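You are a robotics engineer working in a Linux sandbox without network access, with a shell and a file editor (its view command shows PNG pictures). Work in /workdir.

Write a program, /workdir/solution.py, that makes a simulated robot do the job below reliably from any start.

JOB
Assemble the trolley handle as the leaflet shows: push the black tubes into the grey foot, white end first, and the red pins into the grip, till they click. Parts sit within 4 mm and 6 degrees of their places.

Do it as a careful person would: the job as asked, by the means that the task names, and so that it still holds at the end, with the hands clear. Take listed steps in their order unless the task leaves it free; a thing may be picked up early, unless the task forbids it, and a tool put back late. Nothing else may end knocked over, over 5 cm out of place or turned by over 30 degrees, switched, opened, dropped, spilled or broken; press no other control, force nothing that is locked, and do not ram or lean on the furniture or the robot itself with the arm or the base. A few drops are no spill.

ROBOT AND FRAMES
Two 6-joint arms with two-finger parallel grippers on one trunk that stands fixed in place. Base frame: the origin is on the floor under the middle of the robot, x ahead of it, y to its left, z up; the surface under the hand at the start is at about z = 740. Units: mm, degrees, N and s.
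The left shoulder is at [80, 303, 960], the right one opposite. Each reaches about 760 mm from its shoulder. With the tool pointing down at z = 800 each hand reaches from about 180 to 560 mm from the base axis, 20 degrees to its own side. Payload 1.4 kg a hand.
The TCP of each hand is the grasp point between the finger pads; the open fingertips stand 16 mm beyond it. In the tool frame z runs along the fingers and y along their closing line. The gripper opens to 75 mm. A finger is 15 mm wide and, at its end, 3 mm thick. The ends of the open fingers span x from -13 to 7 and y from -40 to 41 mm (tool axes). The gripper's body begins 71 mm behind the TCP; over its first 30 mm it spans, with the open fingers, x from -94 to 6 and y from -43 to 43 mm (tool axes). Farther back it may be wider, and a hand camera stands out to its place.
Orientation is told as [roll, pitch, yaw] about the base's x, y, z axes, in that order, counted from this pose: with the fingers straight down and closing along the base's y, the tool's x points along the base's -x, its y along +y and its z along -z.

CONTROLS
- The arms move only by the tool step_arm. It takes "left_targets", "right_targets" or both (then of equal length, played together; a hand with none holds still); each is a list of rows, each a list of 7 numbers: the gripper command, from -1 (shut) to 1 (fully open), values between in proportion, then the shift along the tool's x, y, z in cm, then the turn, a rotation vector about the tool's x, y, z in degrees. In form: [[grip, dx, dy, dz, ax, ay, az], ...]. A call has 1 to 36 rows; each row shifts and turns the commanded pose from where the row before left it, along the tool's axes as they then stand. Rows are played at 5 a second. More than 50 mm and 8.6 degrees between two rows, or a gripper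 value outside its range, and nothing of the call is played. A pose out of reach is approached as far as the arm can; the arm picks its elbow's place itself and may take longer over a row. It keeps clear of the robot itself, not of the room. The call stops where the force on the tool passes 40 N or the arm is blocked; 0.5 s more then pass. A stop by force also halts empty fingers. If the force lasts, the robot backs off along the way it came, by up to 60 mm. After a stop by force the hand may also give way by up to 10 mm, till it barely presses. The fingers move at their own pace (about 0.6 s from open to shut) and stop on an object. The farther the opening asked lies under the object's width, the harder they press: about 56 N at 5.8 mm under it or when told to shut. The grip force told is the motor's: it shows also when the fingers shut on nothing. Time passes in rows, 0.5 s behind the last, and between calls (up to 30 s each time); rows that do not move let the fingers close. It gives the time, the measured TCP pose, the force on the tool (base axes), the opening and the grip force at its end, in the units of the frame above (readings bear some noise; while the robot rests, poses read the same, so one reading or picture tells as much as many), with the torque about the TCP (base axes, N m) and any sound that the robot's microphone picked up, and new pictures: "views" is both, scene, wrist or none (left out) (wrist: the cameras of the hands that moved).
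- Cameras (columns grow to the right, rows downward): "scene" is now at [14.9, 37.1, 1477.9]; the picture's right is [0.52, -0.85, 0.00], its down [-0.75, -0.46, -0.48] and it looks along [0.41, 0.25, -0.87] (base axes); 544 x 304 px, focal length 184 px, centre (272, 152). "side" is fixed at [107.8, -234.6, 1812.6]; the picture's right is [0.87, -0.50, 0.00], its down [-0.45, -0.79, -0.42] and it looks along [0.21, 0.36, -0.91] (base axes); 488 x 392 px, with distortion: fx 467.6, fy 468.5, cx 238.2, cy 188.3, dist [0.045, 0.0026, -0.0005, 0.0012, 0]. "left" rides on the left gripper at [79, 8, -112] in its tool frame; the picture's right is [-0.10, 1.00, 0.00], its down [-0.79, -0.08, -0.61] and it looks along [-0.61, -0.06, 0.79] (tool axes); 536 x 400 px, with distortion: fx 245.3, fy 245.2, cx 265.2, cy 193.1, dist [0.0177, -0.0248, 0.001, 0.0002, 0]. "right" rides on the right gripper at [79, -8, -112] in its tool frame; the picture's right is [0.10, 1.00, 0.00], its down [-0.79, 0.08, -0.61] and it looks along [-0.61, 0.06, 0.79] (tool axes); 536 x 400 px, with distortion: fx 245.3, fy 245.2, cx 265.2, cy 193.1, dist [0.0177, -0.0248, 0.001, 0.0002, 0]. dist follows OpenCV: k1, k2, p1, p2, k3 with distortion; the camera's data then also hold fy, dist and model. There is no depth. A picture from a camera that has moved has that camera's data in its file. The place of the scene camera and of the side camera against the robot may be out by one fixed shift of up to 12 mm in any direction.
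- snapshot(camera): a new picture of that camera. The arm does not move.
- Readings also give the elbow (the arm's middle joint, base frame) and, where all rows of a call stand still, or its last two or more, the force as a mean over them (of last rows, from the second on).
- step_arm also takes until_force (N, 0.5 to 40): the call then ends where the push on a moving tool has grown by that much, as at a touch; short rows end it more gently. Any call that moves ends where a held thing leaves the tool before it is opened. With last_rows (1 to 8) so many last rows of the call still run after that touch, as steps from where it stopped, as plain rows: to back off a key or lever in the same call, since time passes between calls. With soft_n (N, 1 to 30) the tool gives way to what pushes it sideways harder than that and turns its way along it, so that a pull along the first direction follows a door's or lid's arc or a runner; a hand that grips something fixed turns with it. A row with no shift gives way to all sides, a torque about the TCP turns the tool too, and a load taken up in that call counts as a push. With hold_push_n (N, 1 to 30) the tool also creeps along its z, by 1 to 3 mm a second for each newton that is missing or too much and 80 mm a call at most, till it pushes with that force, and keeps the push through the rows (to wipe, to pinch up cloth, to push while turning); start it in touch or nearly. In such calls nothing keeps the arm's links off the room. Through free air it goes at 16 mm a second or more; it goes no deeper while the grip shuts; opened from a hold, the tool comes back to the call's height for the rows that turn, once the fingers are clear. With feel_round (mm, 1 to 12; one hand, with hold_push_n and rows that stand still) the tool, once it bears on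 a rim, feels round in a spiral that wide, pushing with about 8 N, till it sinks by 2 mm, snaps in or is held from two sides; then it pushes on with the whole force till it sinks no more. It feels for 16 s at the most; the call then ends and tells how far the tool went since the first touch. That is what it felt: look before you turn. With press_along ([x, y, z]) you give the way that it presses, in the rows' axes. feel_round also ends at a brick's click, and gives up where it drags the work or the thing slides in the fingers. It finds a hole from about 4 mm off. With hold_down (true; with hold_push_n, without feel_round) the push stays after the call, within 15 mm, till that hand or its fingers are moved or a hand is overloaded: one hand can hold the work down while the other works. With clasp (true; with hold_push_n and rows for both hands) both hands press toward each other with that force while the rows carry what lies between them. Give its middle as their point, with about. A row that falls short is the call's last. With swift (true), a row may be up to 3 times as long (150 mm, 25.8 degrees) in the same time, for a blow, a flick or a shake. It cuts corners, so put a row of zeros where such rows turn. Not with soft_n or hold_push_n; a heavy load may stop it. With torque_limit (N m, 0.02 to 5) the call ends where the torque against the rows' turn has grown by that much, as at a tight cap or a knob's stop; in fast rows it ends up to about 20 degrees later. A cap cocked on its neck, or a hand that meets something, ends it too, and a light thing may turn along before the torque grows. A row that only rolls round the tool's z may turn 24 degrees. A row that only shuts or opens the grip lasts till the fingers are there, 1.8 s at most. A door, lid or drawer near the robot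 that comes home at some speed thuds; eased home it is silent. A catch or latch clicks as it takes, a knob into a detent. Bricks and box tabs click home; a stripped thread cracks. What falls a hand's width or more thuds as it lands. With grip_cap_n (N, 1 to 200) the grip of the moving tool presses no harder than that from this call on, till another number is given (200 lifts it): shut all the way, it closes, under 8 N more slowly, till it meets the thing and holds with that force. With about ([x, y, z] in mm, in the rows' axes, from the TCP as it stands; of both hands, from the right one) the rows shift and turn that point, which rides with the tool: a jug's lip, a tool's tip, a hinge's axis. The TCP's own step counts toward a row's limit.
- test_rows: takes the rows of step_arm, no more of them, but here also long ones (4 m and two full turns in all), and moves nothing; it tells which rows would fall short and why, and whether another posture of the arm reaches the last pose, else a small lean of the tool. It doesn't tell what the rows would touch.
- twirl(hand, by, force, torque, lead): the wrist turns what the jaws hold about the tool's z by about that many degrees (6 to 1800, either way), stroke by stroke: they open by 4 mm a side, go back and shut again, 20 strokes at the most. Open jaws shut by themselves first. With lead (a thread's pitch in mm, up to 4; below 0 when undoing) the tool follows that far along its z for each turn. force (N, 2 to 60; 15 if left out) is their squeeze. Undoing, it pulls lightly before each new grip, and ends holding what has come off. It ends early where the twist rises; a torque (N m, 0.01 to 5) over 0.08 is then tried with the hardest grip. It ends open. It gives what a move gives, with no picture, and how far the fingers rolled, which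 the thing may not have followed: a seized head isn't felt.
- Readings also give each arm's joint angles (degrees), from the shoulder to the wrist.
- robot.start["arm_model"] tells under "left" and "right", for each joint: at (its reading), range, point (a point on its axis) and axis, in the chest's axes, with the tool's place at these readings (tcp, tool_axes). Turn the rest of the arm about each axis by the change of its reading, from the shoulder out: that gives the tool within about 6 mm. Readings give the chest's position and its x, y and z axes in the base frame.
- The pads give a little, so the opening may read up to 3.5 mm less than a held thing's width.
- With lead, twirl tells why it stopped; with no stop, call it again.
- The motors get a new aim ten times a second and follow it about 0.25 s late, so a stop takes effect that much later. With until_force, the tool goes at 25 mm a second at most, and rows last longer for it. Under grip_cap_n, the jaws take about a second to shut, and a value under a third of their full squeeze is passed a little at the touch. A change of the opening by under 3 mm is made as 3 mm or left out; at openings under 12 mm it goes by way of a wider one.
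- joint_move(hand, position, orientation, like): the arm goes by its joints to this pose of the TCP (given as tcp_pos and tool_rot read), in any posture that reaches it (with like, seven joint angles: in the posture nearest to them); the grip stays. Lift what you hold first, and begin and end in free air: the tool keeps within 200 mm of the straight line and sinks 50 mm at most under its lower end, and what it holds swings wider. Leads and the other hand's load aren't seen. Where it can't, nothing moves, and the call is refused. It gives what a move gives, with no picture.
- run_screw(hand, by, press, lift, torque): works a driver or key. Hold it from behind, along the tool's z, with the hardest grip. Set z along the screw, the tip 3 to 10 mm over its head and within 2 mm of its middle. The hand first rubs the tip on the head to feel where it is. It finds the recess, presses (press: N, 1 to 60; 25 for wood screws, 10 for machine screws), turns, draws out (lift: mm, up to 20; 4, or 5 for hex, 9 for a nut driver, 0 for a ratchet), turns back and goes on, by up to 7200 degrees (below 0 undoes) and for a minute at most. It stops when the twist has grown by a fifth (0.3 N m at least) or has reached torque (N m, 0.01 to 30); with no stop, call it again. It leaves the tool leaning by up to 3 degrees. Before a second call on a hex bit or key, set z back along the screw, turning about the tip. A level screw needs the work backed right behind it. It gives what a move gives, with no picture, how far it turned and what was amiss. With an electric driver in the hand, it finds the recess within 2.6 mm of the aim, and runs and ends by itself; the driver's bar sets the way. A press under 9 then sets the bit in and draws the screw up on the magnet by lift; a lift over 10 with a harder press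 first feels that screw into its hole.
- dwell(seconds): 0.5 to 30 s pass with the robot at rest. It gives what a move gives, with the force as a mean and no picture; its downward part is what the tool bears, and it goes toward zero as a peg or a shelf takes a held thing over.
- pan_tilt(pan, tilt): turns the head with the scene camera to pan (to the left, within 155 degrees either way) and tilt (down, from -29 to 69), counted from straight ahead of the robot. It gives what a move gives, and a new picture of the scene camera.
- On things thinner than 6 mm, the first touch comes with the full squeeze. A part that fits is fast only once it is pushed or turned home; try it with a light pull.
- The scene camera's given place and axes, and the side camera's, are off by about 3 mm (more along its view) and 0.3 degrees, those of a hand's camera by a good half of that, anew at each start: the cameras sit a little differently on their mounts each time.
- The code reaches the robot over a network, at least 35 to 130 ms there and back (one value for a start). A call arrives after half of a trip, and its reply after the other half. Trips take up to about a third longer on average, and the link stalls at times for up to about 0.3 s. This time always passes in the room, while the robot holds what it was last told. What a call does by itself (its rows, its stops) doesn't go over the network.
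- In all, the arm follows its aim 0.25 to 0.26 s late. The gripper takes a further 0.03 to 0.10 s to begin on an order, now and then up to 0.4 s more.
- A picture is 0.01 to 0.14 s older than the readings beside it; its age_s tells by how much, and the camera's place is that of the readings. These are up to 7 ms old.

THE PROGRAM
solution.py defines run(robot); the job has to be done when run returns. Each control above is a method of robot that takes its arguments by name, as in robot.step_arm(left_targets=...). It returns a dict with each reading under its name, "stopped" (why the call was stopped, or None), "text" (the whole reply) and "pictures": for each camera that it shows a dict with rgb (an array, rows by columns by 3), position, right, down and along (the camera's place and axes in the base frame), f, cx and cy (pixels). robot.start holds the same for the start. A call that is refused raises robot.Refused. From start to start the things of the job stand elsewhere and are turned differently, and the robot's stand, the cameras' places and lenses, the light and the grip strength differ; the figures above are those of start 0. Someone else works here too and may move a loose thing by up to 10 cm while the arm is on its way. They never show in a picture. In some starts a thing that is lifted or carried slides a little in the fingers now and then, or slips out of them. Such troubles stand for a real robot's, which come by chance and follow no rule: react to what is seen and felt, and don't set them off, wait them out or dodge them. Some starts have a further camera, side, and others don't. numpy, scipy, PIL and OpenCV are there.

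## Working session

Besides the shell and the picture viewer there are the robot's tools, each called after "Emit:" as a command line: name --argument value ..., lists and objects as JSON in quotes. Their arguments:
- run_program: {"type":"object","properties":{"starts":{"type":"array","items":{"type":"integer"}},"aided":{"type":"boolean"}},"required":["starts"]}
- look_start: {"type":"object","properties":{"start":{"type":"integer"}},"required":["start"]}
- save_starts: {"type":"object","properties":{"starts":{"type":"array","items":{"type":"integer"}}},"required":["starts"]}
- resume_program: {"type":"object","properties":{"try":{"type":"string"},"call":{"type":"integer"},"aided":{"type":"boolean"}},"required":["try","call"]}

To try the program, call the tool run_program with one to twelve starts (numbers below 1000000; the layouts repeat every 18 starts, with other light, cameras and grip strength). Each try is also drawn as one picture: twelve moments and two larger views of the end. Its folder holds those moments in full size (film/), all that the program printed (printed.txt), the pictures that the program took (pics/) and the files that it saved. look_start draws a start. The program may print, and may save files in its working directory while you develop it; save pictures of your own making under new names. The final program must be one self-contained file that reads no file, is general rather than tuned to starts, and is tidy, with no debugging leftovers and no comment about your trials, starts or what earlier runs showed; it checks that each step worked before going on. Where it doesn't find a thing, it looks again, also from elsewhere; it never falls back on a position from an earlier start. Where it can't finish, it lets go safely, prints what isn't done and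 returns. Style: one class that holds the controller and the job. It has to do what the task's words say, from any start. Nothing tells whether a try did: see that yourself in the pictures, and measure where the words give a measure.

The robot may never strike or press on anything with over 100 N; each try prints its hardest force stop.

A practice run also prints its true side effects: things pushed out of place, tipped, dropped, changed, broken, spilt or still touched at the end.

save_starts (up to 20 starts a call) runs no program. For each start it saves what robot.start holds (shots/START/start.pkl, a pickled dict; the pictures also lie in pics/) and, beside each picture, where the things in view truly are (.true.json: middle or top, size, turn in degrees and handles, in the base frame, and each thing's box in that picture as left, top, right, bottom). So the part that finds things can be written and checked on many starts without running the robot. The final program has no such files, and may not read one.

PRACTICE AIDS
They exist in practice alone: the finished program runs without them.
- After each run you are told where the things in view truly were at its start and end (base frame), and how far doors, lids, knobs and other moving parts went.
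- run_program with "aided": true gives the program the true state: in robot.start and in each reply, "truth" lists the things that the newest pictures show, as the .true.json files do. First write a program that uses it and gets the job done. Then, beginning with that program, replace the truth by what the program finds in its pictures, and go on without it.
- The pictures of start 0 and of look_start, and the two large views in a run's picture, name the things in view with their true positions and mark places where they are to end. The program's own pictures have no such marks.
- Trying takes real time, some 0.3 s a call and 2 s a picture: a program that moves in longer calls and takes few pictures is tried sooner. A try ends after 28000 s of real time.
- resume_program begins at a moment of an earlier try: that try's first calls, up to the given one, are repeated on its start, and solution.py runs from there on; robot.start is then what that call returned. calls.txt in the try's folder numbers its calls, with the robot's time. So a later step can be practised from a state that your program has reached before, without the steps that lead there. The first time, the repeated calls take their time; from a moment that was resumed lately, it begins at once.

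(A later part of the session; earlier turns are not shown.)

View /workdir/tmp/v.png

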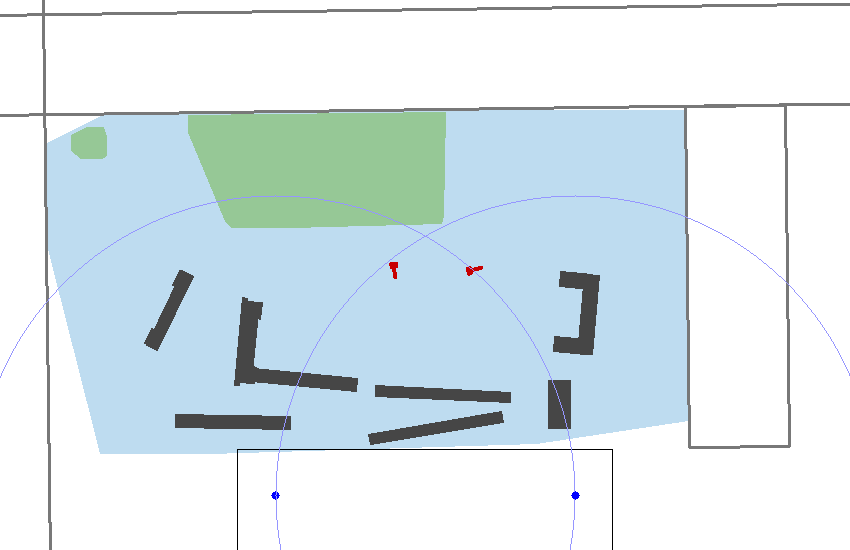

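```bash
cd /workdir; ls; wc -l src/*.py; cat src/d_state.py; cat final.sh mk.sh sm.sh nt.sh
```

```text
dev
final.sh
mk.sh
nt.sh
pics
runs
shots
sm.sh
solution.py
src
start0
tmp
   178 src/a_geo.py
   167 src/b_shapes.py
   293 src/c_vision.py
   208 src/d_state.py
   192 src/e_see.py
   178 src/f_move.py
   363 src/g_plan.py
   340 src/h_job.py
    51 src/i_run.py
  1970 total


# ---------------------------------------------------------------- the controller and the job

PARTS = ('foot', 'outer 1', 'outer 2', 'bezel', 'inner 1', 'inner 2', 'grip', 'pin 1', 'pin 2')
THINGS = PARTS + ('block',)
ROW_UNITS = np.array([10, 10, 10, 1, 1, 1])
JOINT_FRICTION = np.array([0.17, 0.2, 0.33, 0.23, 0.32, 0.24])
FRICTION_BY_LOAD = np.array([0, 0.057, 0, 0, 0, 0])
DROOP_BY_LOAD = np.array([0, 0.014, 0, 0, 0, 0])
MOST_BIAS = np.array([0.3, 0.6, 0.8, 0.6, 0.4, 0.4])
JOINT_SAG = np.array([0.0, -0.35, 0.6, 0.0, 0.0, 0.0])
JOINT_GIVE = np.array([0.05, 0.06, 0.06, 0.6, 0.5, 0.5])
JOINT_PLAY = np.array([0.06, 0.06, 0.06, 0.12, 0.12, 0.12])
FREE = 1e3
HOVER = 60.0
NEAR_BODY = 335.0
NARROW = 50.0
PARKED = dict(left=(260, 470, 950, 25, 10), right=(225, -545, 960, -42, 20))
WEIGHT = 0.7
HOLD_DOWN = 16.0
TRIES = 8

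# Where a part can be gripped: x, y, the jaws' turn in the part's frame, and the width between the pads.
PLACES = dict(foot=[(x, 2.85, 0, 34.3) for x in (0, -15, 15, -30, 30)] + [(x, 0, 0, 40) for x in (-SOCKET, SOCKET)],
              bezel=[(x, -2.25, 0, 25.5) for x in (0, -15, 15, -30, 30)] + [(x, 0, 0, 30) for x in (-SOCKET, SOCKET)],
              grip=[(0, -25.6, 0, 32.8)] + [(x, 10, 90, 30.8) for x in (-SOCKET, SOCKET)],
              outer=[(0, y, 90, 26) for y in range(-90, 91, 30)],
              inner=[(0, y, 90, 21) for y in range(-120, 121, 30)],
              pin=[(0, -10.75, 90, 15), (0, 0, 0, 31)])

# How far the hand may lean over a tube's flank to keep clear of the trunk, and how a pin lies once it has tipped onto its nose.
LEANS = dict(outer=(0, 8, -8, 16, -16, 22, -22), inner=(0, 8, -8, 15, -15))
TIPPED = shift(0, -6, -7.5) @ turn('x', -13.7) @ shift(0, 6, 7.5)

# Where a part has a flat top to put the fingertips on.
TOPS = dict.fromkeys(('foot', 'bezel', 'grip'), [(-SOCKET, 0), (SOCKET, 0)])
TOPS.update(outer=[(0, y) for y in (-95, 0, 95)], inner=[(0, y) for y in (-105, 0, 105)], pin=[])

# For each kind of part: the y of its seat in the foot's frame, and how far it slides from the first touch to there.
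SEATS = dict(outer=(-107.2, 27.8), bezel=(-218.1, 19.1), inner=(-137.2, 230.9), grip=(-282.2, 29.0), pin=(-257.7, 22.5))
STEPS = (('outer', -SOCKET), ('outer', SOCKET), ('bezel', 0), ('inner', -SOCKET), ('inner', SOCKET), ('grip', 0), ('pin', SOCKET), ('pin', -SOCKET))


class Trouble(Exception):
    """A step did not come out as planned."""


def friction(load):
    """How far each joint trails its command under a load, in degrees."""
    return JOINT_FRICTION + FRICTION_BY_LOAD * np.abs(load)


def pin_seat(x, gap, spin):
    """A pin that stands in the grip's frame, a gap over its place."""
    return flat(x, 24.5, 6 + gap, spin) @ turn('x', -90)


def kind_of(name):
    return name.split()[0]


class Assembler:
    """Keeps one estimate of both arms' errors and of every part's pose, and builds the handle with it."""

    def __init__(self, robot):
        self.robot = robot
        self.reply = robot.start
        self.shapes = part_shapes()
        self.frames, self.P = {}, np.zeros((0, 0))
        self.command = {hand: read_pose(robot.start, hand) for hand in HANDS}
        self.grip = dict.fromkeys(HANDS, 1.0)
        self.views = {}
        self.mat = self.table = self.surveyed = np.zeros(GRID.shape[:2], np.uint8)
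        self.walls, self.failed_grasps = [], []
        self.fixtures, self.site, self.snapped, self.troubled = None, None, False, False
        self.finger_skin = skin(finger_solids(0.1), 6)
        self.arm_skin = [(k, skin([solid], 22)) for k, solid in LOWER_ARM + [(6, solid) for solid in PALM]]
        for hand in HANDS:
            self.add_frame(hand + ' base', None, arm_base(hand) @ from_twist([7, 0, -1, 0, -0.9, 0]), [11, 7, 4, 0.3, 0.4, 0.3])
            arm = self.add_frame(hand, hand + ' base', np.eye(4), np.r_[0.5, 0.5, 0.5, 3, 2, 3, 0.5 * JOINT_GIVE, JOINT_PLAY])
            arm.errors, arm.q = np.r_[JOINT_SAG, JOINT_GIVE, np.zeros(6)], inverse(hand, self.command[hand])
            arm.aim, arm.heading, arm.bias, arm.burden, arm.adrift = arm.q, np.zeros(6), np.zeros(6), None, False
            self.add_frame(hand + ' eye', hand, None, [1.5, 1.5, 1.5, 0.25, 0.25, 0.25])
        for name in THINGS:
            thing = self.add_frame(name, None, None, np.zeros(6))
            thing.shape, thing.seen, thing.missed, thing.facing = self.shapes[kind_of(name)], -1.0, -1.0, 0.0
            thing.line, thing.spin, thing.home = None, 0.0, False
        self.take(robot.start)

    # ---- the estimate: a tree of frames with one covariance over all their errors

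    def add_frame(self, name, parent, T, sigma):
        size, count = len(self.P), len(sigma)
        self.P = np.pad(self.P, (0, count))
        self.P[size:, size:] = np.diag(np.square(sigma))
        self.frames[name] = NS(parent=parent, T=T, slot=np.arange(size, size + count), rates=np.eye(6))
        return self.frames[name]

    def pose(self, name, within=None):
        T = np.eye(4)
        while name:
            T, name = self.frames[name].T @ T, self.frames[name].parent
        return inv(self.pose(within)) @ T if within else T

    def rates(self, name, within=None):
        """How the frame's own twist, as seen from another frame, depends on all errors."""
        J, T, link = np.zeros((6, len(self.P))), np.eye(4), name
        while link:
            frame = self.frames[link]
            J[:, frame.slot] = adjoint(inv(T)) @ frame.rates
            T, link = frame.T @ T, frame.parent
        return J - adjoint(self.pose(within, name)) @ self.rates(within) if within else J

    def spread(self, name, within=None):
        J = self.rates(name, within)
        return J @ self.P @ J.T

    def fuse(self, J, information, pull):
        gain = self.P @ J.T @ np.linalg.inv(np.eye(len(J)) + information @ J @ self.P @ J.T)
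        step = gain @ pull
        self.P = self.P - gain @ information @ J @ self.P
        self.P = (self.P + self.P.T) / 2
        for name, frame in self.frames.items():
            if name in HANDS:
                frame.errors = frame.errors + step[frame.slot]
                self.pose_arm(name)
            elif frame.T is not None:
                frame.T = frame.T @ from_twist(step[frame.slot])

    def constrain(self, name, within, T, sigma):
        information = np.diag(1 / np.square(sigma, dtype=float))
        self.fuse(self.rates(name, within), information, information @ to_twist(inv(self.pose(name, within)) @ T))

    def loosen(self, name, sigma, about=np.eye(4)):
        slot, J = self.frames[name].slot, adjoint(about)
        self.P[np.ix_(slot, slot)] += J @ np.diag(np.square(sigma)) @ J.T

    def slacken(self, name, slide, pivot):
        """Allow for a held part's sliding and pivoting between the pads."""
        self.loosen(name, [slide, 0.1, slide, 0.1, pivot, 0.1], inv(self.frames[name].T) @ shift(0, 0, 10))

    def attach(self, name, parent):
        """Let a thing ride with another frame from now on."""
        frame, change = self.frames[name], np.eye(len(self.P))
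        change[frame.slot] = self.rates(name, parent)
        frame.T, frame.parent = self.pose(name, parent), parent
        self.P = change @ self.P @ change.T

    def put(self, name, parent, T, sigma):
        """Forget where a thing was and set it anew."""
        frame = self.frames[name]
        frame.T, frame.parent = T, parent
        self.P[frame.slot] = self.P[:, frame.slot] = 0
        self.loosen(name, sigma)

    def lay(self, name, T, shift_sigma, turn_sigma):
        """Set a thing on the table. A pin may lie on its head alone or tipped onto its nose."""
        T = flat(T[0, 3], T[1, 3], TABLE + self.frames[name].shape.rest, yaw_of(T))
        self.put(name, None, T, [shift_sigma, shift_sigma, 0.15, 0.1, 0.2, turn_sigma])
        if kind_of(name) == 'pin':
            self.loosen(name, [0, 0, 0.2, 7, 0, 0], shift(0, -9, 0))

    def pose_arm(self, hand):
        arm = self.frames[hand]
        offset, give, play = arm.errors.reshape(3, 6)
        arm.true_q = arm.q + offset + give * arm.load + play
        frames = joint_frames(hand, arm.true_q)
        J, back = jacobian(hand, frames), frames[-1][:3, :3].T
        J = np.vstack([np.radians(back @ J[:3]), back @ J[3:]])
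        arm.T, arm.rates = inv(arm_base(hand)) @ frames[-1], np.hstack([J, J * arm.load, J])

    def take(self, reply):
        """Bring the estimate up to a reply of the robot."""
        self.reply = reply
        for hand in HANDS:
            arm, read = self.frames[hand], read_pose(reply, hand)
            q = inverse(hand, read)
            kept = np.exp(-np.linalg.norm(q - arm.q) / 20)
            play = arm.slot[12:]
            arm.errors[12:] *= kept
            self.P[play] *= kept
            self.P[:, play] *= kept
            self.P[play, play] += (1 - kept ** 2) * JOINT_PLAY ** 2
            arm.q, arm.lead, arm.width = q, inverse(hand, self.command[hand]) - q, reply[hand + '_gripper_width']
            weight = own_weight(hand, joint_frames(hand, q))
            band = friction(weight) + 0.15
            arm.load = weight - JOINT_SPRING * (arm.lead - np.clip(arm.lead, -band, band))
            self.pose_arm(hand)
            if self.frames[hand + ' eye'].T is None and hand in reply['pictures']:
                self.frames[hand + ' eye'].T = inv(read) @ make_view(reply['pictures'][hand]).pose

    def known(self):
        return [name for name in THINGS if self.frames[self.root(name)].T is not None]

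    def root(self, name):
        while self.frames[name].parent in THINGS:
            name = self.frames[name].parent
        return name

    def members(self, name):
        return [other for other in self.known() if self.root(other) == self.root(name)]

    def holder(self, name):
        return self.frames[self.root(name)].parent

    def loose(self, name):
        return self.frames[name].parent is None and all(self.frames[other].parent != name for other in THINGS)
#!/bin/sh
cd /workdir && { cat src/*.py; printf '\n\ndef run(robot):\n    Assembler(robot).assemble()\n'; } > solution.py && python3 -c "
ns={}; exec(compile(open('solution.py').read(),'solution.py','exec'),ns); ns['run']; print('ok')"
#!/bin/sh
cd /workdir && cat src/*.py dev/harness.py ${1:-tmp/main.py} > solution.py && python3 -c "
ns={}; exec(compile(open('solution.py').read(),'solution.py','exec'),ns); ns['run']; print('ok')"
#!/bin/sh
# summary of a run: checkpoints with call numbers, presses, troubles
for d in /workdir/runs/$1*; do echo "$(basename $d): $(grep -E '^CK|^PRINT|SNAP|^review' $d/notes.txt | sed -E 's/^CK (\S+) call ([0-9]+).*/\1@\2/; s/^PRINT (Trouble: )?(.*)/<\2>/; s/^press \[[0-9]+\] ([0-9]+).*/snap\1/; s/^review (\S\S)\S*( [12])? /r\1/' | cut -c1-150 | tr '\n' ' ')"; done
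#!/bin/sh
d=$(ls -d /workdir/runs/${1:-[0-9]}* | tail -1); echo $d; grep -v '^ *\(~\|\^\)' $d/notes.txt | tail -${2:-60} | cut -c1-${3:-260}
```

```bash
cd /workdir; cat src/f_move.py src/i_run.py; cat tmp/main.py
```

```text
    # ---- moving

    def true_joints(self, hand, T):
        return inverse(hand, arm_base(hand) @ inv(self.pose(hand + ' base')) @ T)

    def joints_for(self, hand, T, push):
        """The joint readings that put a hand truly at T, how far beyond them the soft joints must be told to go for a push, and their friction."""
        arm, q = self.frames[hand], self.true_joints(hand, T)
        frames = joint_frames(hand, q)
        offset, give, play = arm.errors.reshape(3, 6)
        if arm.burden is not None:
            push = push + wrench(T, apply(T, arm.burden), (0, 0, WEIGHT))
        torque = push @ jacobian(hand, frames) / 1000
        load = own_weight(hand, frames) - torque
        error = offset + give * load + play * np.exp(-np.linalg.norm(q - arm.true_q) / 20)
        return q - error, torque / JOINT_SPRING - DROOP_BY_LOAD * load, friction(load)

    def row(self, hand, A, B):
        return [self.grip[hand], *np.round(to_twist(inv(A) @ B) / ROW_UNITS, 2).tolist()]

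    def send(self, paths):
        """Play paths of commanded joint angles, one for each hand that moves."""
        rows, last = {hand: [] for hand in paths}, dict(self.command)
        for i in range(max(map(len, paths.values()))):
            ends = {hand: (inverse(hand, last[hand]), path[min(i, len(path) - 1)]) for hand, path in paths.items()}
            steps = np.array([to_twist(inv(last[hand]) @ forward(hand, goal)) for hand, (_, goal) in ends.items()])
            count = int((np.linalg.norm(steps.reshape(-1, 2, 3), axis=2) / (46, 8)).max()) + 1
            for hand, (start, goal) in ends.items():
                for share in np.arange(1, count + 1) / count:
                    rows[hand].append(self.row(hand, last[hand], forward(hand, start + share * (goal - start))))
                    last[hand] = last[hand] @ from_twist(rows[hand][-1][1:] * ROW_UNITS)
        total = len(next(iter(rows.values())))
        for batch in np.array_split(np.arange(total), (total + 35) // 36):
            self.step({hand: [rows[hand][i] for i in batch] for hand in paths})

    def call(self, control, **arguments):
        try:
            return getattr(self.robot, control)(**arguments)
        except self.robot.Refused as why:
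            raise Trouble(why) from None

    def step(self, rows, views='none'):
        reply = self.call('step_arm', **{hand + '_targets': rows[hand] for hand in rows}, views=views)
        self.snapped |= 'snap' in reply['text']
        why = reply['stopped'] or ('out of reach' in reply['text'] and 'out of reach')
        for hand in rows:
            for row in rows[hand]:
                self.command[hand] = self.command[hand] @ from_twist(row[1:] * ROW_UNITS)
            if why:
                arm, self.command[hand] = self.frames[hand], read_pose(reply, hand)
                arm.aim, arm.heading, arm.bias, arm.adrift = inverse(hand, self.command[hand]), np.zeros(6), np.zeros(6), True
        self.take(reply)
        if why:
            raise Trouble(why)

    def set_command(self, hand):
        """After a stop the commanded pose is known only roughly; a joint move on the spot sets it anew."""
        here = self.reply
        self.frames[hand].adrift = False
        reply = self.call('joint_move', hand=hand, position=here[hand + '_tcp_pos'], orientation=here[hand + '_tool_rot'], like=here[hand + '_joint angles'])
        self.command[hand] = read_pose(here, hand)
        self.take(reply)

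    def commands(self, hand, poses, pushes=None):
        """The joint commands that lead a hand through true poses, ahead of the joints' friction, and the state that they leave it in."""
        arm, path = self.frames[hand], []
        aim, heading, bias = arm.q, arm.heading, arm.bias
        for T, push in zip(poses, np.zeros((len(poses), 6)) if pushes is None else pushes):
            goal, lead, drag = self.joints_for(hand, T, push)
            aim, heading, bias = goal, np.clip(heading + (goal - aim) / 0.15, -1, 1), bias * np.exp(-np.linalg.norm(goal - aim) / 80)
            path.append(np.clip(goal + lead + bias + heading * drag, JOINT_LOW - (3, 3, 0, 3, 3, 3), JOINT_HIGH + 3))
        return path, (aim, heading, bias)

    def follow(self, ways, pushes=None):
        """Lead hands through true poses; pushes lists the wrench to exert at each pose."""
        paths = {}
        for hand, poses in ways.items():
            arm = self.frames[hand]
            paths[hand], (arm.aim, arm.heading, arm.bias) = self.commands(hand, poses, (pushes or {}).get(hand))
        self.send(paths)

    def settle(self, hand, T, point=(0, 0, 10), tolerance=1.3):
        """Correct in free air till a point that rides with the tool is where it would be with the tool at T."""
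        arm = self.frames[hand]
        for _ in range(4):
            if np.linalg.norm(apply(self.pose(hand), point) - apply(T, point)) < tolerance:
                break
            short = arm.aim - arm.q
            arm.bias = np.clip(arm.bias + short * np.where(short * arm.heading > 0, 0.7, 0.3), -MOST_BIAS, MOST_BIAS)
            self.follow({hand: [T, T]})

    def move(self, hand, T, pace=10.0):
        self.follow({hand: glide(hand, self.pose(hand), T, pace) + [T]})

    def set_jaws(self, hand, width):
        self.grip[hand] = float(np.clip(width / 37.5 - 1, -1, 1))
        self.step({hand: [[self.grip[hand]] + [0.0] * 6] * 2})

    def look(self, hand, first=()):
        self.step({hand: [[self.grip[hand]] + [0.0] * 6]}, views='wrist')
        return self.study(hand, first)

    # ---- keeping clear

    def load_of(self, hand):
        return [name for name in self.known() if self.holder(name) == hand]

    def surroundings(self, hand=None, but=()):
        """All that an arm has to keep clear of; without a hand, the other arm is taken to be out of the way."""
        things = [apply(self.pose(name), solid) for name in self.known() if name not in but for solid in self.frames[name].shape.bulk.solids]
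        rest = [BASE_PLATE] + self.walls + (self.fixtures or [])
        if hand:
            other = self.frames[OTHER[hand]]
            rest += [apply(self.pose(OTHER[hand]), solid) for solid in finger_solids(other.width) + PALM]
            rest += [apply(self.pose(OTHER[hand] + ' base') @ inv(arm_base(OTHER[hand])), solid) for solid in arm_solids(OTHER[hand], other.true_q)]
        return faces_of(things + rest, [0] * len(things) + [6] * len(rest))

    def spare(self, hand, T):
        q = self.true_joints(hand, T)
        return np.minimum(spare_of(q - self.frames[hand].errors[:6] - JOINT_GIVE * (0, 8, 5, 0, 0, 0)), q[..., 2] - JOINT_LOW[2])

    def fingers(self, T, width):
        return apply(T, self.finger_skin + np.sign(self.finger_skin) * (0, width / 2, 0))

    def room(self, hand, T, width, world, cargo=np.zeros((0, 3))):
        """The least clearance of a hand at T and of the points that it carries; negative where it would touch."""
        frames = joint_frames(hand, self.true_joints(hand, T))
        base = T @ inv(frames[-1])
        body = np.vstack([apply(base @ frames[k], points) for k, points in self.arm_skin])
        near = np.vstack([self.fingers(T, width), apply(T, cargo)])
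        return min(distance_to(world, near).min(), distance_to(world, body).min() - 3, body[:, 2].min() - TABLE - 4)

    def allowed(self, hand, poses):
        """Whether the robot would lead a hand through these poses without stopping short of its own body."""
        path = self.commands(hand, poses)[0][::-(len(poses) // 35 + 1)][::-1]
        way = [self.command[hand]] + [forward(hand, q) for q in path]
        return 'short' not in self.call('test_rows', **{hand + '_targets': [self.row(hand, A, B) for A, B in zip(way, way[1:])]})['text']

    def routes(self, hand, start, T):
        """Stops that might lead a hand from one pose to another: plain ways at rising heights, then ways that turn the tool elsewhere."""
        ends, ready = [shift(max(NEAR_BODY - P[0, 3], 0)) @ drawn_in(hand, P) for P in (start, T)], ready_pose(hand, 0)
        plain = [[start, T], ends, [start, *ends, T], [start, ends[0], ready, ends[1], T], [ends[0], ready, ends[1]]]
        line = glide(hand, start, T)
        wide = [[start, shift(*(x, y * SIDE[hand], 0) - P[:3, 3]) @ P, T] for P in (T, line[len(line) // 2], start) for x in (300, 380) for y in (300, 150, 450)]
        for lift, via in [*product((0, 30, 70, 140, 220), plain), *product((40, 100), wide)]:
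            top = min(start[2, 3], T[2, 3]) + lift
            yield [start] + [shift(0, 0, max(top - P[2, 3], 0)) @ P for P in via] + [T]

    def way_to(self, hand, T):
        """Legs of tool poses that lead to T over whatever lies between, or none."""
        load, start = self.load_of(hand), self.pose(hand)
        cargo = np.vstack([np.zeros((0, 3))] + [apply(self.pose(name, hand), self.frames[name].shape.skin) for name in load])
        world, width = self.surroundings(hand, load), self.frames[hand].width
        room = min(12, *(self.room(hand, end, width, world, cargo) for end in (start, T))) - 1
        spare = min(0, *(self.spare(hand, end) for end in (start, T))) - 1
        for stops in self.routes(hand, start, T):
            legs = [glide(hand, A, B) for A, B in zip(stops, stops[1:]) if np.abs(A - B).max() > 1e-3] or [[T]]
            poses = sum(legs, [])
            if (self.spare(hand, np.array(poses)).min() > spare and all(self.room(hand, P, width, world, cargo) > room for P in poses)
                    and self.allowed(hand, poses)):
                return [poses] if len(poses) < 34 else legs
        return []

    def travel(self, hand, T, way=None):
        way = way or self.way_to(hand, T)
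        if not way:
            raise Trouble('no free way for the %s hand' % hand)
        for leg in way:
            self.follow({hand: leg + [leg[-1]]})

    def park(self, hand):
        if np.linalg.norm(self.pose(hand)[:3, 3] - PARKED[hand][:3]) > 50:
            self.travel(hand, pointing(*PARKED[hand]))

    def make_way(self, hand):
        if not self.load_of(OTHER[hand]):
            self.park(OTHER[hand])

    # ---- the job

    def attempt(self, step, *args):
        """Do a step; after trouble, free the hands, find what has moved, and try again. Tells whether it came off."""
        self.failed_grasps = []
        for _ in range(TRIES):
            try:
                if self.troubled:
                    self.recover()
                step(*args)
                return True
            except (Trouble, ValueError, cv2.error) as why:
                print('Trouble: %s' % why)
                self.troubled = True
        return False

    def recover(self):
        for hand in reversed(HANDS):
            self.let_go(hand)
            if self.frames[hand].adrift:
                self.set_command(hand)
        self.search(self.doubtful(PARTS))
        self.troubled = False

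    def fit_next(self, kind, x):
        """Fill a place with the part that is already on its way there, or else with the nearest of its kind."""
        names = [name for name in PARTS if kind_of(name) == kind and self.frames[name].line in (None, x)]
        name = min(names, key=lambda name: (self.frames[name].line is None, np.linalg.norm((self.pose(name) - self.seat(name, x))[:2, 3])))
        self.join(name, x)
        self.frames[name].home = True

    def inspect(self):
        """See that the parts fitted last have not undone the others."""
        for name in ('bezel', 'grip', 'pin 1', 'pin 2'):
            self.snapped = False
            self.join(name, self.frames[name].line)

    def clear_hands(self):
        for hand in reversed(HANDS):
            self.let_go(hand)
            self.park(hand)

    def assemble(self):
        steps = [('finding the parts', self.survey), ('placing the foot', self.place_foot)]
        steps += [('fitting the %s at %d mm' % step, self.fit_next, *step) for step in STEPS]
        steps += [('checking the handle', self.inspect)]
        while steps and self.attempt(*steps[0][1:]):
            steps.pop(0)
        undone = [step[0] for step in steps] + ['parking the hands'] * (not self.attempt(self.clear_hands))
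        print('Not done: %s.' % ', '.join(undone) if undone else 'The handle is assembled.')
traced(Assembler, ['survey', 'search', 'grasp', 'release', 'shift_part', 'overview', 'fetch', 'recover', 'join', 'engage', 'slide', 'push_home', 'snap_home', 'set_command', 'inspect'])
class Dbg:
    def shove(a, name, x, gap, force, *r):
        d = _shove(a, name, x, gap, force, *r); status(a, name, x, f'shove {gap:.0f} {force}'); return d
    def press(a, T, line, stroke, force, *r):
        _press(a, T, line, stroke, force, *r)
        if r: note(f'press [{a.robot.n}]', force, 'skew', r[0] * 100, 'stroke %.1f' % stroke, 'tips', apply(inv(line) @ a.pose('right'), (0, 0, 16)), 'SNAP' * a.snapped)
    def watch(a, name):
        _watch(a, name); truth_rel(a, name, 0)
    def review(a, name):
        g = _review(a, name); note('review', name, round(g, 1)); truth_rel(a, name, 0); return g
_shove, _watch, _press, _review = Assembler.shove, Assembler.watch, Assembler.press, Assembler.review
Assembler.shove, Assembler.watch, Assembler.press, Assembler.review = Dbg.shove, Dbg.watch, Dbg.press, Dbg.review
def must(a, *args):
    if not a.attempt(*args): raise Trouble('gave up')
_pr = print
def print(*x):
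    _pr(*x)
    if sys.exc_info()[0]: note('   at', sys.exc_info()[0].__name__, ' > '.join(f'{f.name}:{f.lineno}' for f in traceback.extract_tb(sys.exc_info()[2]) if f.name != 'g'))
def body(a):
    if a.site is None:
        must(a, a.survey); checkpoint(a, 'survey')
        must(a, a.place_foot); note('site', a.site[:3, 3], yaw_of(a.site)); checkpoint(a, 'foot')
    for k, (kind, x) in enumerate(STEPS):
        if not any(a.frames[n].home and a.frames[n].line == x and kind_of(n) == kind for n in PARTS):
            must(a, a.fit_next, kind, x); checkpoint(a, f'{k}{kind}')
    must(a, a.inspect); checkpoint(a, 'inspect'); must(a, a.clear_hands); print('DONE')
def run(robot): drive(robot, body)
```

```bash
cd /workdir; cat src/g_plan.py
```

```text
    # ---- finding things

    def overview(self, names):
        """Look over the whole table with the head, the free hands out of the way."""
        for hand in HANDS:
            if not self.load_of(hand):
                self.park(hand)
        self.take(self.call('pan_tilt', pan=0, tilt=58))
        self.read_scene(names)

    def peek(self, hand, point, yaw=0.0, distance=230.0, first=(), lean=0.0, margin=20.0):
        """Bring a hand's camera over a point and study the picture."""
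        world, plate, eye = self.surroundings(hand), faces_of([BASE_PLATE]), self.pose(hand + ' eye', hand)[:3, 3]
        angles = sorted(product(range(-135, 136, 15), (0, -20, 20, 40, 55)), key=lambda v: abs(v[0] - yaw) + 2 * abs(v[1] - lean))
        poses = (pointing(*point, swing, tilt) @ shift(*-eye - distance * np.array([-0.36, 0, 0.93])) for swing, tilt in angles)
        poses = (T for T in poses if T[2, 3] > TABLE + 60 and not ray_hits(plate, apply(T, eye), point[None], 1, 20)[0])
        free = (T for T in poses if self.spare(hand, T) > 8 and self.room(hand, T, self.frames[hand].width, world) > margin)
        for T in islice(free, 5):
            way = self.way_to(hand, T)
            if way:
                self.travel(hand, T, way)
                view = self.look(hand, first)
                if any(self.frames[name].seen == view.clock for name in self.known()):
                    self.note_mat(view)
                return view
        return None

    def nearer_hand(self, point):
        free = [hand for hand in HANDS if not self.load_of(hand)]
        hand = max(free, key=lambda hand: SIDE[hand] * (point[1] - 100))
        self.make_way(hand)
        if self.frames[hand].width > 5:
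            self.set_jaws(hand, 0)
        return hand

    def doubtful(self, names=THINGS):
        return [name for name in names if self.frames[name].seen <= self.frames[name].missed and self.frames[name].parent is None]

    def survey(self):
        """Find all things, and learn both arms' errors from several views of them."""
        self.overview(THINGS)
        for number, name in enumerate(sorted(self.known(), key=lambda name: (self.pose(name)[1, 3] < 100, THINGS.index(name)))):
            point = self.pose(name)[:3, 3]
            hand = self.nearer_hand(point)
            self.peek(hand, point, (0, 50, -50, -85)[number % 4] * SIDE[hand], 300 if kind_of(name) != 'pin' and number % 4 == 0 else 230)
        self.search(self.doubtful())

    def search(self, names):
        """Seek lost things: where they were, from the head, and then all over the table."""
        spots = [self.pose(name)[:3, 3] for name in names if self.frames[name].T is not None]
        spots += [None] + [np.array([x, y, TABLE]) for x in (195, 385, 575) for y in (450, 270, 90, -90, -270, -450)]
        while spots and self.doubtful(names):
            spot = spots.pop(0)
            if spot is None:
                lost = self.doubtful(names)
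                for name in lost:
                    self.put(name, None, None, np.zeros(6))
                self.overview(lost)
                spots = [self.pose(name)[:3, 3] for name in lost if self.frames[name].T is not None] + spots
                continue
            view = self.peek(self.nearer_hand(spot), spot, distance=280)
            for name in self.doubtful(names) if view else []:
                if self.refind(view, name):
                    body = self.frames[name].shape.bulk
                    self.fixtures = [solid for solid in self.fixtures if distance_to(body, apply(inv(self.pose(name)), [solid.mean(0)]))[0] > 35]
        lost = [name for name in self.doubtful(names) if name in PARTS]
        if lost:
            raise Trouble('cannot find ' + ', '.join(lost))

    # ---- taking and laying down

    def holds(self, name, places=None, tilts=(0, 15, -15, 30, -30, 40), sides=(0, 180), leans=(0,)):
        """Ways to hold a part. G is the TCP in its frame once gripped; the hand, which may lean, comes by way of `over` and `near` to `at`."""
        shape, found = self.frames[name].shape, []
        for (x, y, yaw, width), tilt, side in product(places or PLACES[kind_of(name)], tilts, sides):
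            reach = shape.rest * (0.93 if shape.colour == 'red' else 2 / 3) - 5.5 * abs(np.sin(np.radians(tilt)))
            G = pointing(x, y, 0, yaw + side, tilt) @ shift(0, 0, reach / np.cos(np.radians(tilt)) - 15.5)
            if min(distance_to(shape.bulk, self.fingers(G @ shift(error), width + 2)).min() for error in (-4, 4)) > 0:
                for lean in leans:
                    askew = shift(0, 0, abs(lean) / 6) @ turn('y', lean)
                    near, over = shift(0, 0, 2 * shape.rest + 4), shift(2 * lean, 0, HOVER - 1.2 * abs(lean))
                    found.append(NS(G=G, at=askew @ G, near=askew @ near @ G, over=askew @ over @ G, width=width, across=int(yaw == 0),
                                    cost=np.hypot(x, y) / 25 + 4 * (abs(x) == SOCKET and yaw == 0) + abs(tilt) / 10 + (tilt < 0) + abs(lean) + 6 * (shape.colour == 'red' and yaw == 0)))
        return found

    def mishaps(self, T):
        """How often the present step has failed with the tool about here."""
        return sum(np.abs(to_twist(inv(P) @ T)).max() < 12 for P in self.failed_grasps)

    def rate(self, hand, hold, T, world):
        """What speaks against holding a part that lies at T in this way, and how far the jaws may open there."""
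        poses = T @ np.array([hold.at, hold.near, hold.over])
        spare = self.spare(hand, poses).min()
        mishaps = self.mishaps(poses[0])
        for gap in (11, 7, 4) if spare > 2 and mishaps < 2 else ():
            room = min(self.room(hand, P, hold.width + 2 * gap, world) for P in poses)
            if room > (6 if gap > 4 else 1.5):
                return (11 - gap) + max(8 - room, 0) + max(15 - spare, 0) / 2 + 7 * mishaps, hold.width + 2 * gap
        return np.inf, 0

    def clear_of_body(self, hand, hold, T):
        """Whether the robot lets a hand come down to a hold near its own trunk, with something to spare."""
        over, ready = T @ hold.over, ready_pose(hand, TABLE + 120)
        if over[0, 3] > NEAR_BODY:
            return True
        self.make_way(hand)
        if abs(self.frames[hand].width - NARROW) > 4:
            self.set_jaws(hand, NARROW)
        down = [shift(-5) @ T @ (A + share * (B - A)) for A, B in ((hold.over, hold.near), (hold.near, hold.at)) for share in (0, 0.33, 0.67, 1)]
        return self.allowed(hand, glide(hand, self.pose(hand), ready, 90) + glide(hand, ready, shift(NEAR_BODY - over[0, 3]) @ over, 90) + down)

    def ranked(self, hand, holds, T, world):
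        """The holds that will do for a part at T, the best first."""
        queue, holds = [], sorted(holds, key=lambda hold: -hold.cost)
        while queue or holds:
            if holds and (not queue or holds[-1].cost < queue[0].total):
                hold = holds.pop()
                cost, opening = self.rate(hand, hold, T, world)
                if opening:
                    insort(queue, NS(**{**vars(hold), 'total': hold.cost + cost, 'opening': opening}), key=lambda hold: hold.total)
            else:
                yield queue.pop(0)

    def best_hold(self, hand, holds, T, world):
        return next((hold for hold in islice(self.ranked(hand, holds, T, world), 12) if self.clear_of_body(hand, hold, T)), None)

    def change(self, name, before):
        """The farthest that any point of a thing has gone since it was thought to be at a pose."""
        points = self.frames[name].shape.skin
        return np.linalg.norm(apply(self.pose(name), points) - apply(before, points), axis=1).max()

    def grasp(self, hand, name, holds):
        """Close a hand on a part in the best of some ways, looking before each step. A way that fails is shunned."""
        for _ in range(4):
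            before = self.pose(name)
            hold = self.best_hold(hand, holds, before, self.surroundings(hand, [name]))
            if hold is None:
                break
            try:
                if self.come_over(hand, name, hold):
                    return self.close_on(hand, name, hold)
            except Trouble:
                self.failed_grasps.append(before @ hold.at)
                raise
        raise Trouble('no way to take the %s' % name)

    def come_over(self, hand, name, hold):
        """Open a hand over a part, and tell whether the hold still suits it as it is seen from there."""
        before = self.pose(name)
        if (before @ hold.over)[0, 3] > NEAR_BODY:
            self.grip[hand] = 1.0
        self.travel(hand, before @ hold.over)
        if self.look(hand, self.members(name)).clock > self.frames[name].seen:
            raise Trouble('the %s is not where it was' % name)
        return self.change(name, before) < 10 and self.rate(hand, hold, self.pose(name), self.surroundings(hand, [name]))[1] > 0

    def close_on(self, hand, name, hold):
        thing = self.frames[name]
        self.grip[hand] = hold.opening / 37.5 - 1
        T = self.pose(name) @ hold.near
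        self.move(hand, T)
        self.settle(hand, T, tolerance=2)
        before = self.pose(name)
        if self.look(hand, self.members(name)).clock > thing.seen or self.change(name, before) > 8:
            raise Trouble('the %s has moved' % name)
        T = self.pose(name) @ hold.at
        self.move(hand, T, 6)
        self.settle(hand, T, tolerance=1.6)
        if self.reply[hand + '_ft_force'][2] > 7:
            self.move(hand, shift(0, 0, 1) @ self.pose(hand))
        self.frames[hand].hold = hold
        self.set_jaws(hand, 0)
        if not -4.5 < self.frames[hand].width - hold.width < 4:
            thing.missed = self.reply['clock']
            raise Trouble('the jaws did not close on the %s' % name)
        thing.T = thing.T @ hold.at @ inv(hold.G)
        self.attach(name, hand)
        sigma = np.full(6, FREE)
        sigma[[hold.across, 4 - hold.across, 5]] = 0.3, 0.5, 0.3
        self.loosen(name, np.where(sigma < FREE, [2, 2, 0, 1, 1, 1.5], [0.5, 0.5, 0.5, 0.3, 0.3, 0.3]))
        self.constrain(name, hand, inv(hold.G), sigma)

    def lift(self, hand, name):
        arm = self.frames[hand]
        arm.burden = self.pose(name, hand)[:3, 3]
        self.move(hand, self.pose(hand) @ inv(arm.hold.at) @ (0.15 * arm.hold.at + 0.85 * arm.hold.over), 12)
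        self.check_hold(hand, name)

    def check_hold(self, hand, name, insist=True):
        """See that a carried part is still between the fingers, and where."""
        for slack in (2.5, 7):
            if not self.gripped(hand):
                raise Trouble('the %s slipped out' % name)
            self.slacken(name, slack, slack)
            if self.look(hand, [name]).clock == self.frames[name].seen:
                return
        if insist:
            raise Trouble('the %s has shifted in the fingers' % name)

    def gripped(self, hand):
        return self.frames[hand].width > self.frames[hand].hold.width - 4.5

    def tool_for(self, hand, name, T):
        """Where the tool has to be for the part that it holds to be at T."""
        return T @ inv(self.pose(name, hand))

    def release(self, hand):
        """Open a hand a little, leave what it held to the table, and go up."""
        arm = self.frames[hand]
        arm.burden = None
        self.follow({hand: [self.pose(hand)] * 3})
        if self.grip[hand] == -1 and arm.width > 3:
            self.set_jaws(hand, max(arm.width + 8, min(arm.hold.opening, arm.hold.width + 14)))
        for name in self.load_of(hand):
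            if self.root(name) == name and self.frames[name].line is not None:
                self.leave_in_line(name)
            elif self.root(name) == name:
                self.attach(name, None)
                self.loosen(name, [1, 1, 3, 1.5, 1.5, 0.6])
                self.rest_on_table(name)
                if kind_of(name) == 'pin':
                    self.lay(name, self.pose(name), 4, 20)
        self.move(hand, shift(0, 0, HOVER) @ self.pose(hand))

    def leave_in_line(self, name):
        """An entered part rides with the foot, and only its depth is open."""
        x = self.frames[name].line
        gap = max(self.offset(name, x)[1], 0)
        T, play = inv(self.pose('foot')) @ self.seat(name, x, gap), dict(outer=0.8, inner=gap / 300).get(kind_of(name), 0)
        sigma = [0.3 + play, 4 if kind_of(name) in ('inner', 'pin') else 1.5, 0.3 + play, 0.15 + play / 2, 0.3, 0.15 + play / 2]
        self.put(name, 'foot', T @ shift(0, 0, -2 * play) @ turn('x', play), sigma)

    def rest_on_table(self, name):
        """A thing lies flat; the foot tips forward onto its tubes' ends while neither a hand nor the bezel holds them up."""
        T, kinds = self.pose(name), [kind_of(member) for member in self.members(name)]
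        sag = 1.15 * (kinds[-1] == 'outer' and name == 'foot' and not self.holder(name))
        T = flat(T[0, 3], T[1, 3], TABLE + self.frames[name].shape.rest + sag / 3, yaw_of(T)) @ turn('x', sag)
        self.constrain(name, None, T, [FREE, FREE, 0.15, 0.15, 0.2, FREE])

    def shift_part(self, hand, name, hold, T):
        """Carry a part to a place on the table."""
        self.make_way(hand)
        self.grasp(hand, name, [hold])
        self.lift(hand, name)
        self.lay_down(hand, name, T)

    def lay_down(self, hand, name, T):
        self.travel(hand, self.tool_for(hand, name, shift(0, 0, HOVER - 10) @ T))
        self.check_hold(hand, name, insist=False)
        self.move(hand, self.tool_for(hand, name, shift(0, 0, 6) @ T))
        self.settle(hand, self.tool_for(hand, name, shift(0, 0, 6) @ T), tolerance=2)
        self.move(hand, self.tool_for(hand, name, shift(0, 0, -2) @ T), 3)
        self.release(hand)
        self.look(hand, [name])

    def let_go(self, hand):
        """Empty a hand without harm, whatever it was doing, and raise it."""
        arm = self.frames[hand]
        name = next((self.root(name) for name in self.load_of(hand)), None)
        if name and not self.gripped(hand) and self.frames[name].line is None:
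            T = self.pose(name)
            self.attach(name, None)
            self.lay(name, T, 8, 6)
            self.frames[name].missed, arm.burden = self.reply['clock'], None
        elif name and arm.burden is not None:
            self.make_way(hand)
            T, world = self.pose(name), self.surroundings(hand, [name])
            spots = self.spots(name, flat(T[0, 3], T[1, 3], 0, yaw_of(T)), ())
            for spot in spots[self.spare(hand, spots @ arm.hold.G) > 5][:200]:
                if self.room(hand, spot @ arm.hold.G, arm.width + 14, world) > 4:
                    return self.lay_down(hand, name, spot)
        if self.pose(hand)[2, 3] < TABLE + 70:
            self.release(hand)

    # ---- making room

    def open_ground(self, but, keep_out=()):
        """For each cell of the table, how far it is from the table's edge, from ground not yet seen and from anything on it."""
        free = self.table & (self.mat | self.surveyed)
        for solid in [*self.fixtures, *keep_out]:
            cv2.fillConvexPoly(free, cv2.convexHull(np.stack(cell_of(solid)[::-1], -1).astype(np.int32)), 0)
        for name in self.known():
            if name not in but:
                footprint(self.frames[name].shape, self.pose(name), free, value=0)
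        return cv2.distanceTransform(free, cv2.DIST_L2, 5) * CELL

    def spots(self, name, near, keep_out):
        """Free places for a part on the table, by how little they differ from a wanted pose."""
        shape, ground = self.frames[name].shape, self.open_ground([name], keep_out)
        steps = np.array([(x, y) for x in range(-450, 451, 25) for y in range(-750, 751, 25)])
        middles, poses, costs = apply(near, np.c_[steps, np.zeros(len(steps))])[:, :2], [], []
        far = np.min([np.linalg.norm(middles - arm_base(hand)[:2, 3], axis=1) for hand in HANDS], 0)
        for swing in (0, 15, -15, 30, -30, 50, -50, 70, -70, 90, -90, 120, -120, 150, -150, 180):
            T = flat(0, 0, TABLE + shape.rest, yaw_of(near) + swing)
            room = ground[cell_of(middles[:, None] + apply(T, shape.skin[shape.skin[:, 2] > 0])[:, :2])].min(1)
            for k in np.flatnonzero((room > 16) & (middles[:, 0] > 235)):
                poses.append(shift(*middles[k]) @ T)
                costs.append(np.hypot(*steps[k]) / 50 + abs(swing) / 12 + max(36 - room[k], 0) / 4 + max(far[k] - 470, 0) / 10)
        return np.array(poses).reshape(-1, 4, 4)[np.argsort(costs)]

    def relocate(self, name, spots, next_holds=()):
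        """Move a part to the first of some spots that a free hand can serve and, if asked, the right hand can take it from."""
        world, now = self.surroundings(None, [name]), self.pose(name)
        holds = self.holds(name, leans=LEANS.get(kind_of(name), (0,)) if now[0, 3] < 270 else (0,))
        lies = [np.eye(4)] + [TIPPED] * (kind_of(name) == 'pin')
        if next_holds and len(spots):
            spots = spots[self.spare('right', spots[:, None] @ np.array([hold.over for hold in next_holds])).max(1) > 8]
        picks = []
        for hand in HANDS if len(spots) else ():
            within = [hold for hold in holds if not self.load_of(hand) and self.spare(hand, spots[::len(spots) // 1500 + 1] @ hold.G).max() > 5]
            tried = (hold for hold in islice(self.ranked(hand, within, now, world), 150) if self.clear_of_body(hand, hold, now))
            picks += [(hold.total, hand, hold, self.spare(hand, spots @ hold.G) > 5) for hold in islice(tried, 24)]
        picks.sort(key=lambda pick: pick[0])
        options = sorted((total + 2 * np.log(1 + k), k, i) for i, (total, _, _, reached) in enumerate(picks) for k in np.flatnonzero(reached)[:60])
        for _, k, i in options[:400]:
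            hand, hold = picks[i][1:3]
            upright = NS(at=hold.G, near=shift(0, 0, HOVER / 2) @ hold.G, over=shift(0, 0, HOVER) @ hold.G, width=hold.width)
            if self.rate(hand, upright, spots[k], world)[0] < 8 and self.clear_of_body(hand, upright, spots[k]):
                if not next_holds or all(self.best_hold('right', next_holds, spots[k] @ lie, world) for lie in lies):
                    self.shift_part(hand, name, hold, spots[k])
                    return True
        return False

    def drag(self, name):
        """Draw a part that no hand can take toward one of them, with the shut fingertips pressed on its top. Tells whether there was a way."""
        thing, T, world, ground = self.frames[name], self.pose(name), self.surroundings(None, [name]), self.open_ground([name])
        points, options = apply(T, [(x, y, thing.shape.rest) for x, y in TOPS[kind_of(name)]]), []
        for hand, point, swing in product([hand for hand in HANDS if not self.load_of(hand)], points, (0, 25, -25, 50, -50)):
            way = turn('z', swing)[:3, :2] @ (ready_pose(hand, 0)[:2, 3] - point[:2])
            way *= 110 / np.linalg.norm(way)
            swept = apply(T, thing.shape.skin) + np.outer((0.3, 0.65, 1), way)[:, None]
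            pulled = way @ (point - T[:3, 3]) / 110 > -15
            if pulled and ground[cell_of(swept[-1])].min() > 6 and distance_to(world, np.vstack(swept)).min() > 4:
                for yaw, tilt, roll in product(range(-180, 180, 30), (15, 35, 45, 55), (0, 90, -90)):
                    start = pointing(*point, yaw, tilt) @ turn('z', roll) @ shift(0, 0, -16)
                    poses = np.array([shift(0, 0, 25) @ start, start, shift(*way) @ start])
                    spare = self.spare(hand, poses).min()
                    if spare > 8:
                        options.append((abs(swing) / 5 + tilt / 5 + max(25 - spare, 0), hand, poses, way))
        for _, hand, (over, start, end), way in sorted(options, key=lambda option: option[0])[:150]:
            touch = NS(over=over, near=(over + start) / 2, at=start)
            if self.mishaps(start) or min(self.room(hand, P, 0, world) for P in (start, end)) < 8 or not self.clear_of_body(hand, touch, np.eye(4)):
                continue
            self.make_way(hand)
            self.set_jaws(hand, 0)
            route = self.way_to(hand, over)
            if route and self.allowed(hand, sum(route, []) + [start, end]):
                self.failed_grasps.append(start)
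                self.travel(hand, over, route)
                self.look(hand, [name])
                start = self.pose(name) @ inv(T) @ start
                self.move(hand, shift(0, 0, 4) @ start, 5)
                self.settle(hand, shift(0, 0, 4) @ start, (0, 0, 16), 2)
                thing.missed = self.reply['clock']
                poses = [shift(*way * share) @ start for share in np.r_[0, 0, 0, np.linspace(0, 1, 16), 1, 1]]
                forces = np.r_[2, 4, np.full(17, 5), 2, 0]
                self.follow({hand: poses}, {hand: [wrench(P, apply(P, (0, 0, 16)), (0, 0, -force)) for P, force in zip(poses, forces)]})
                self.move(hand, shift(0, 0, 30) @ self.pose(hand))
                thing.T, thing.missed = shift(*way / 2) @ thing.T, self.reply['clock']
                self.search([name])
                return True
        return False
```

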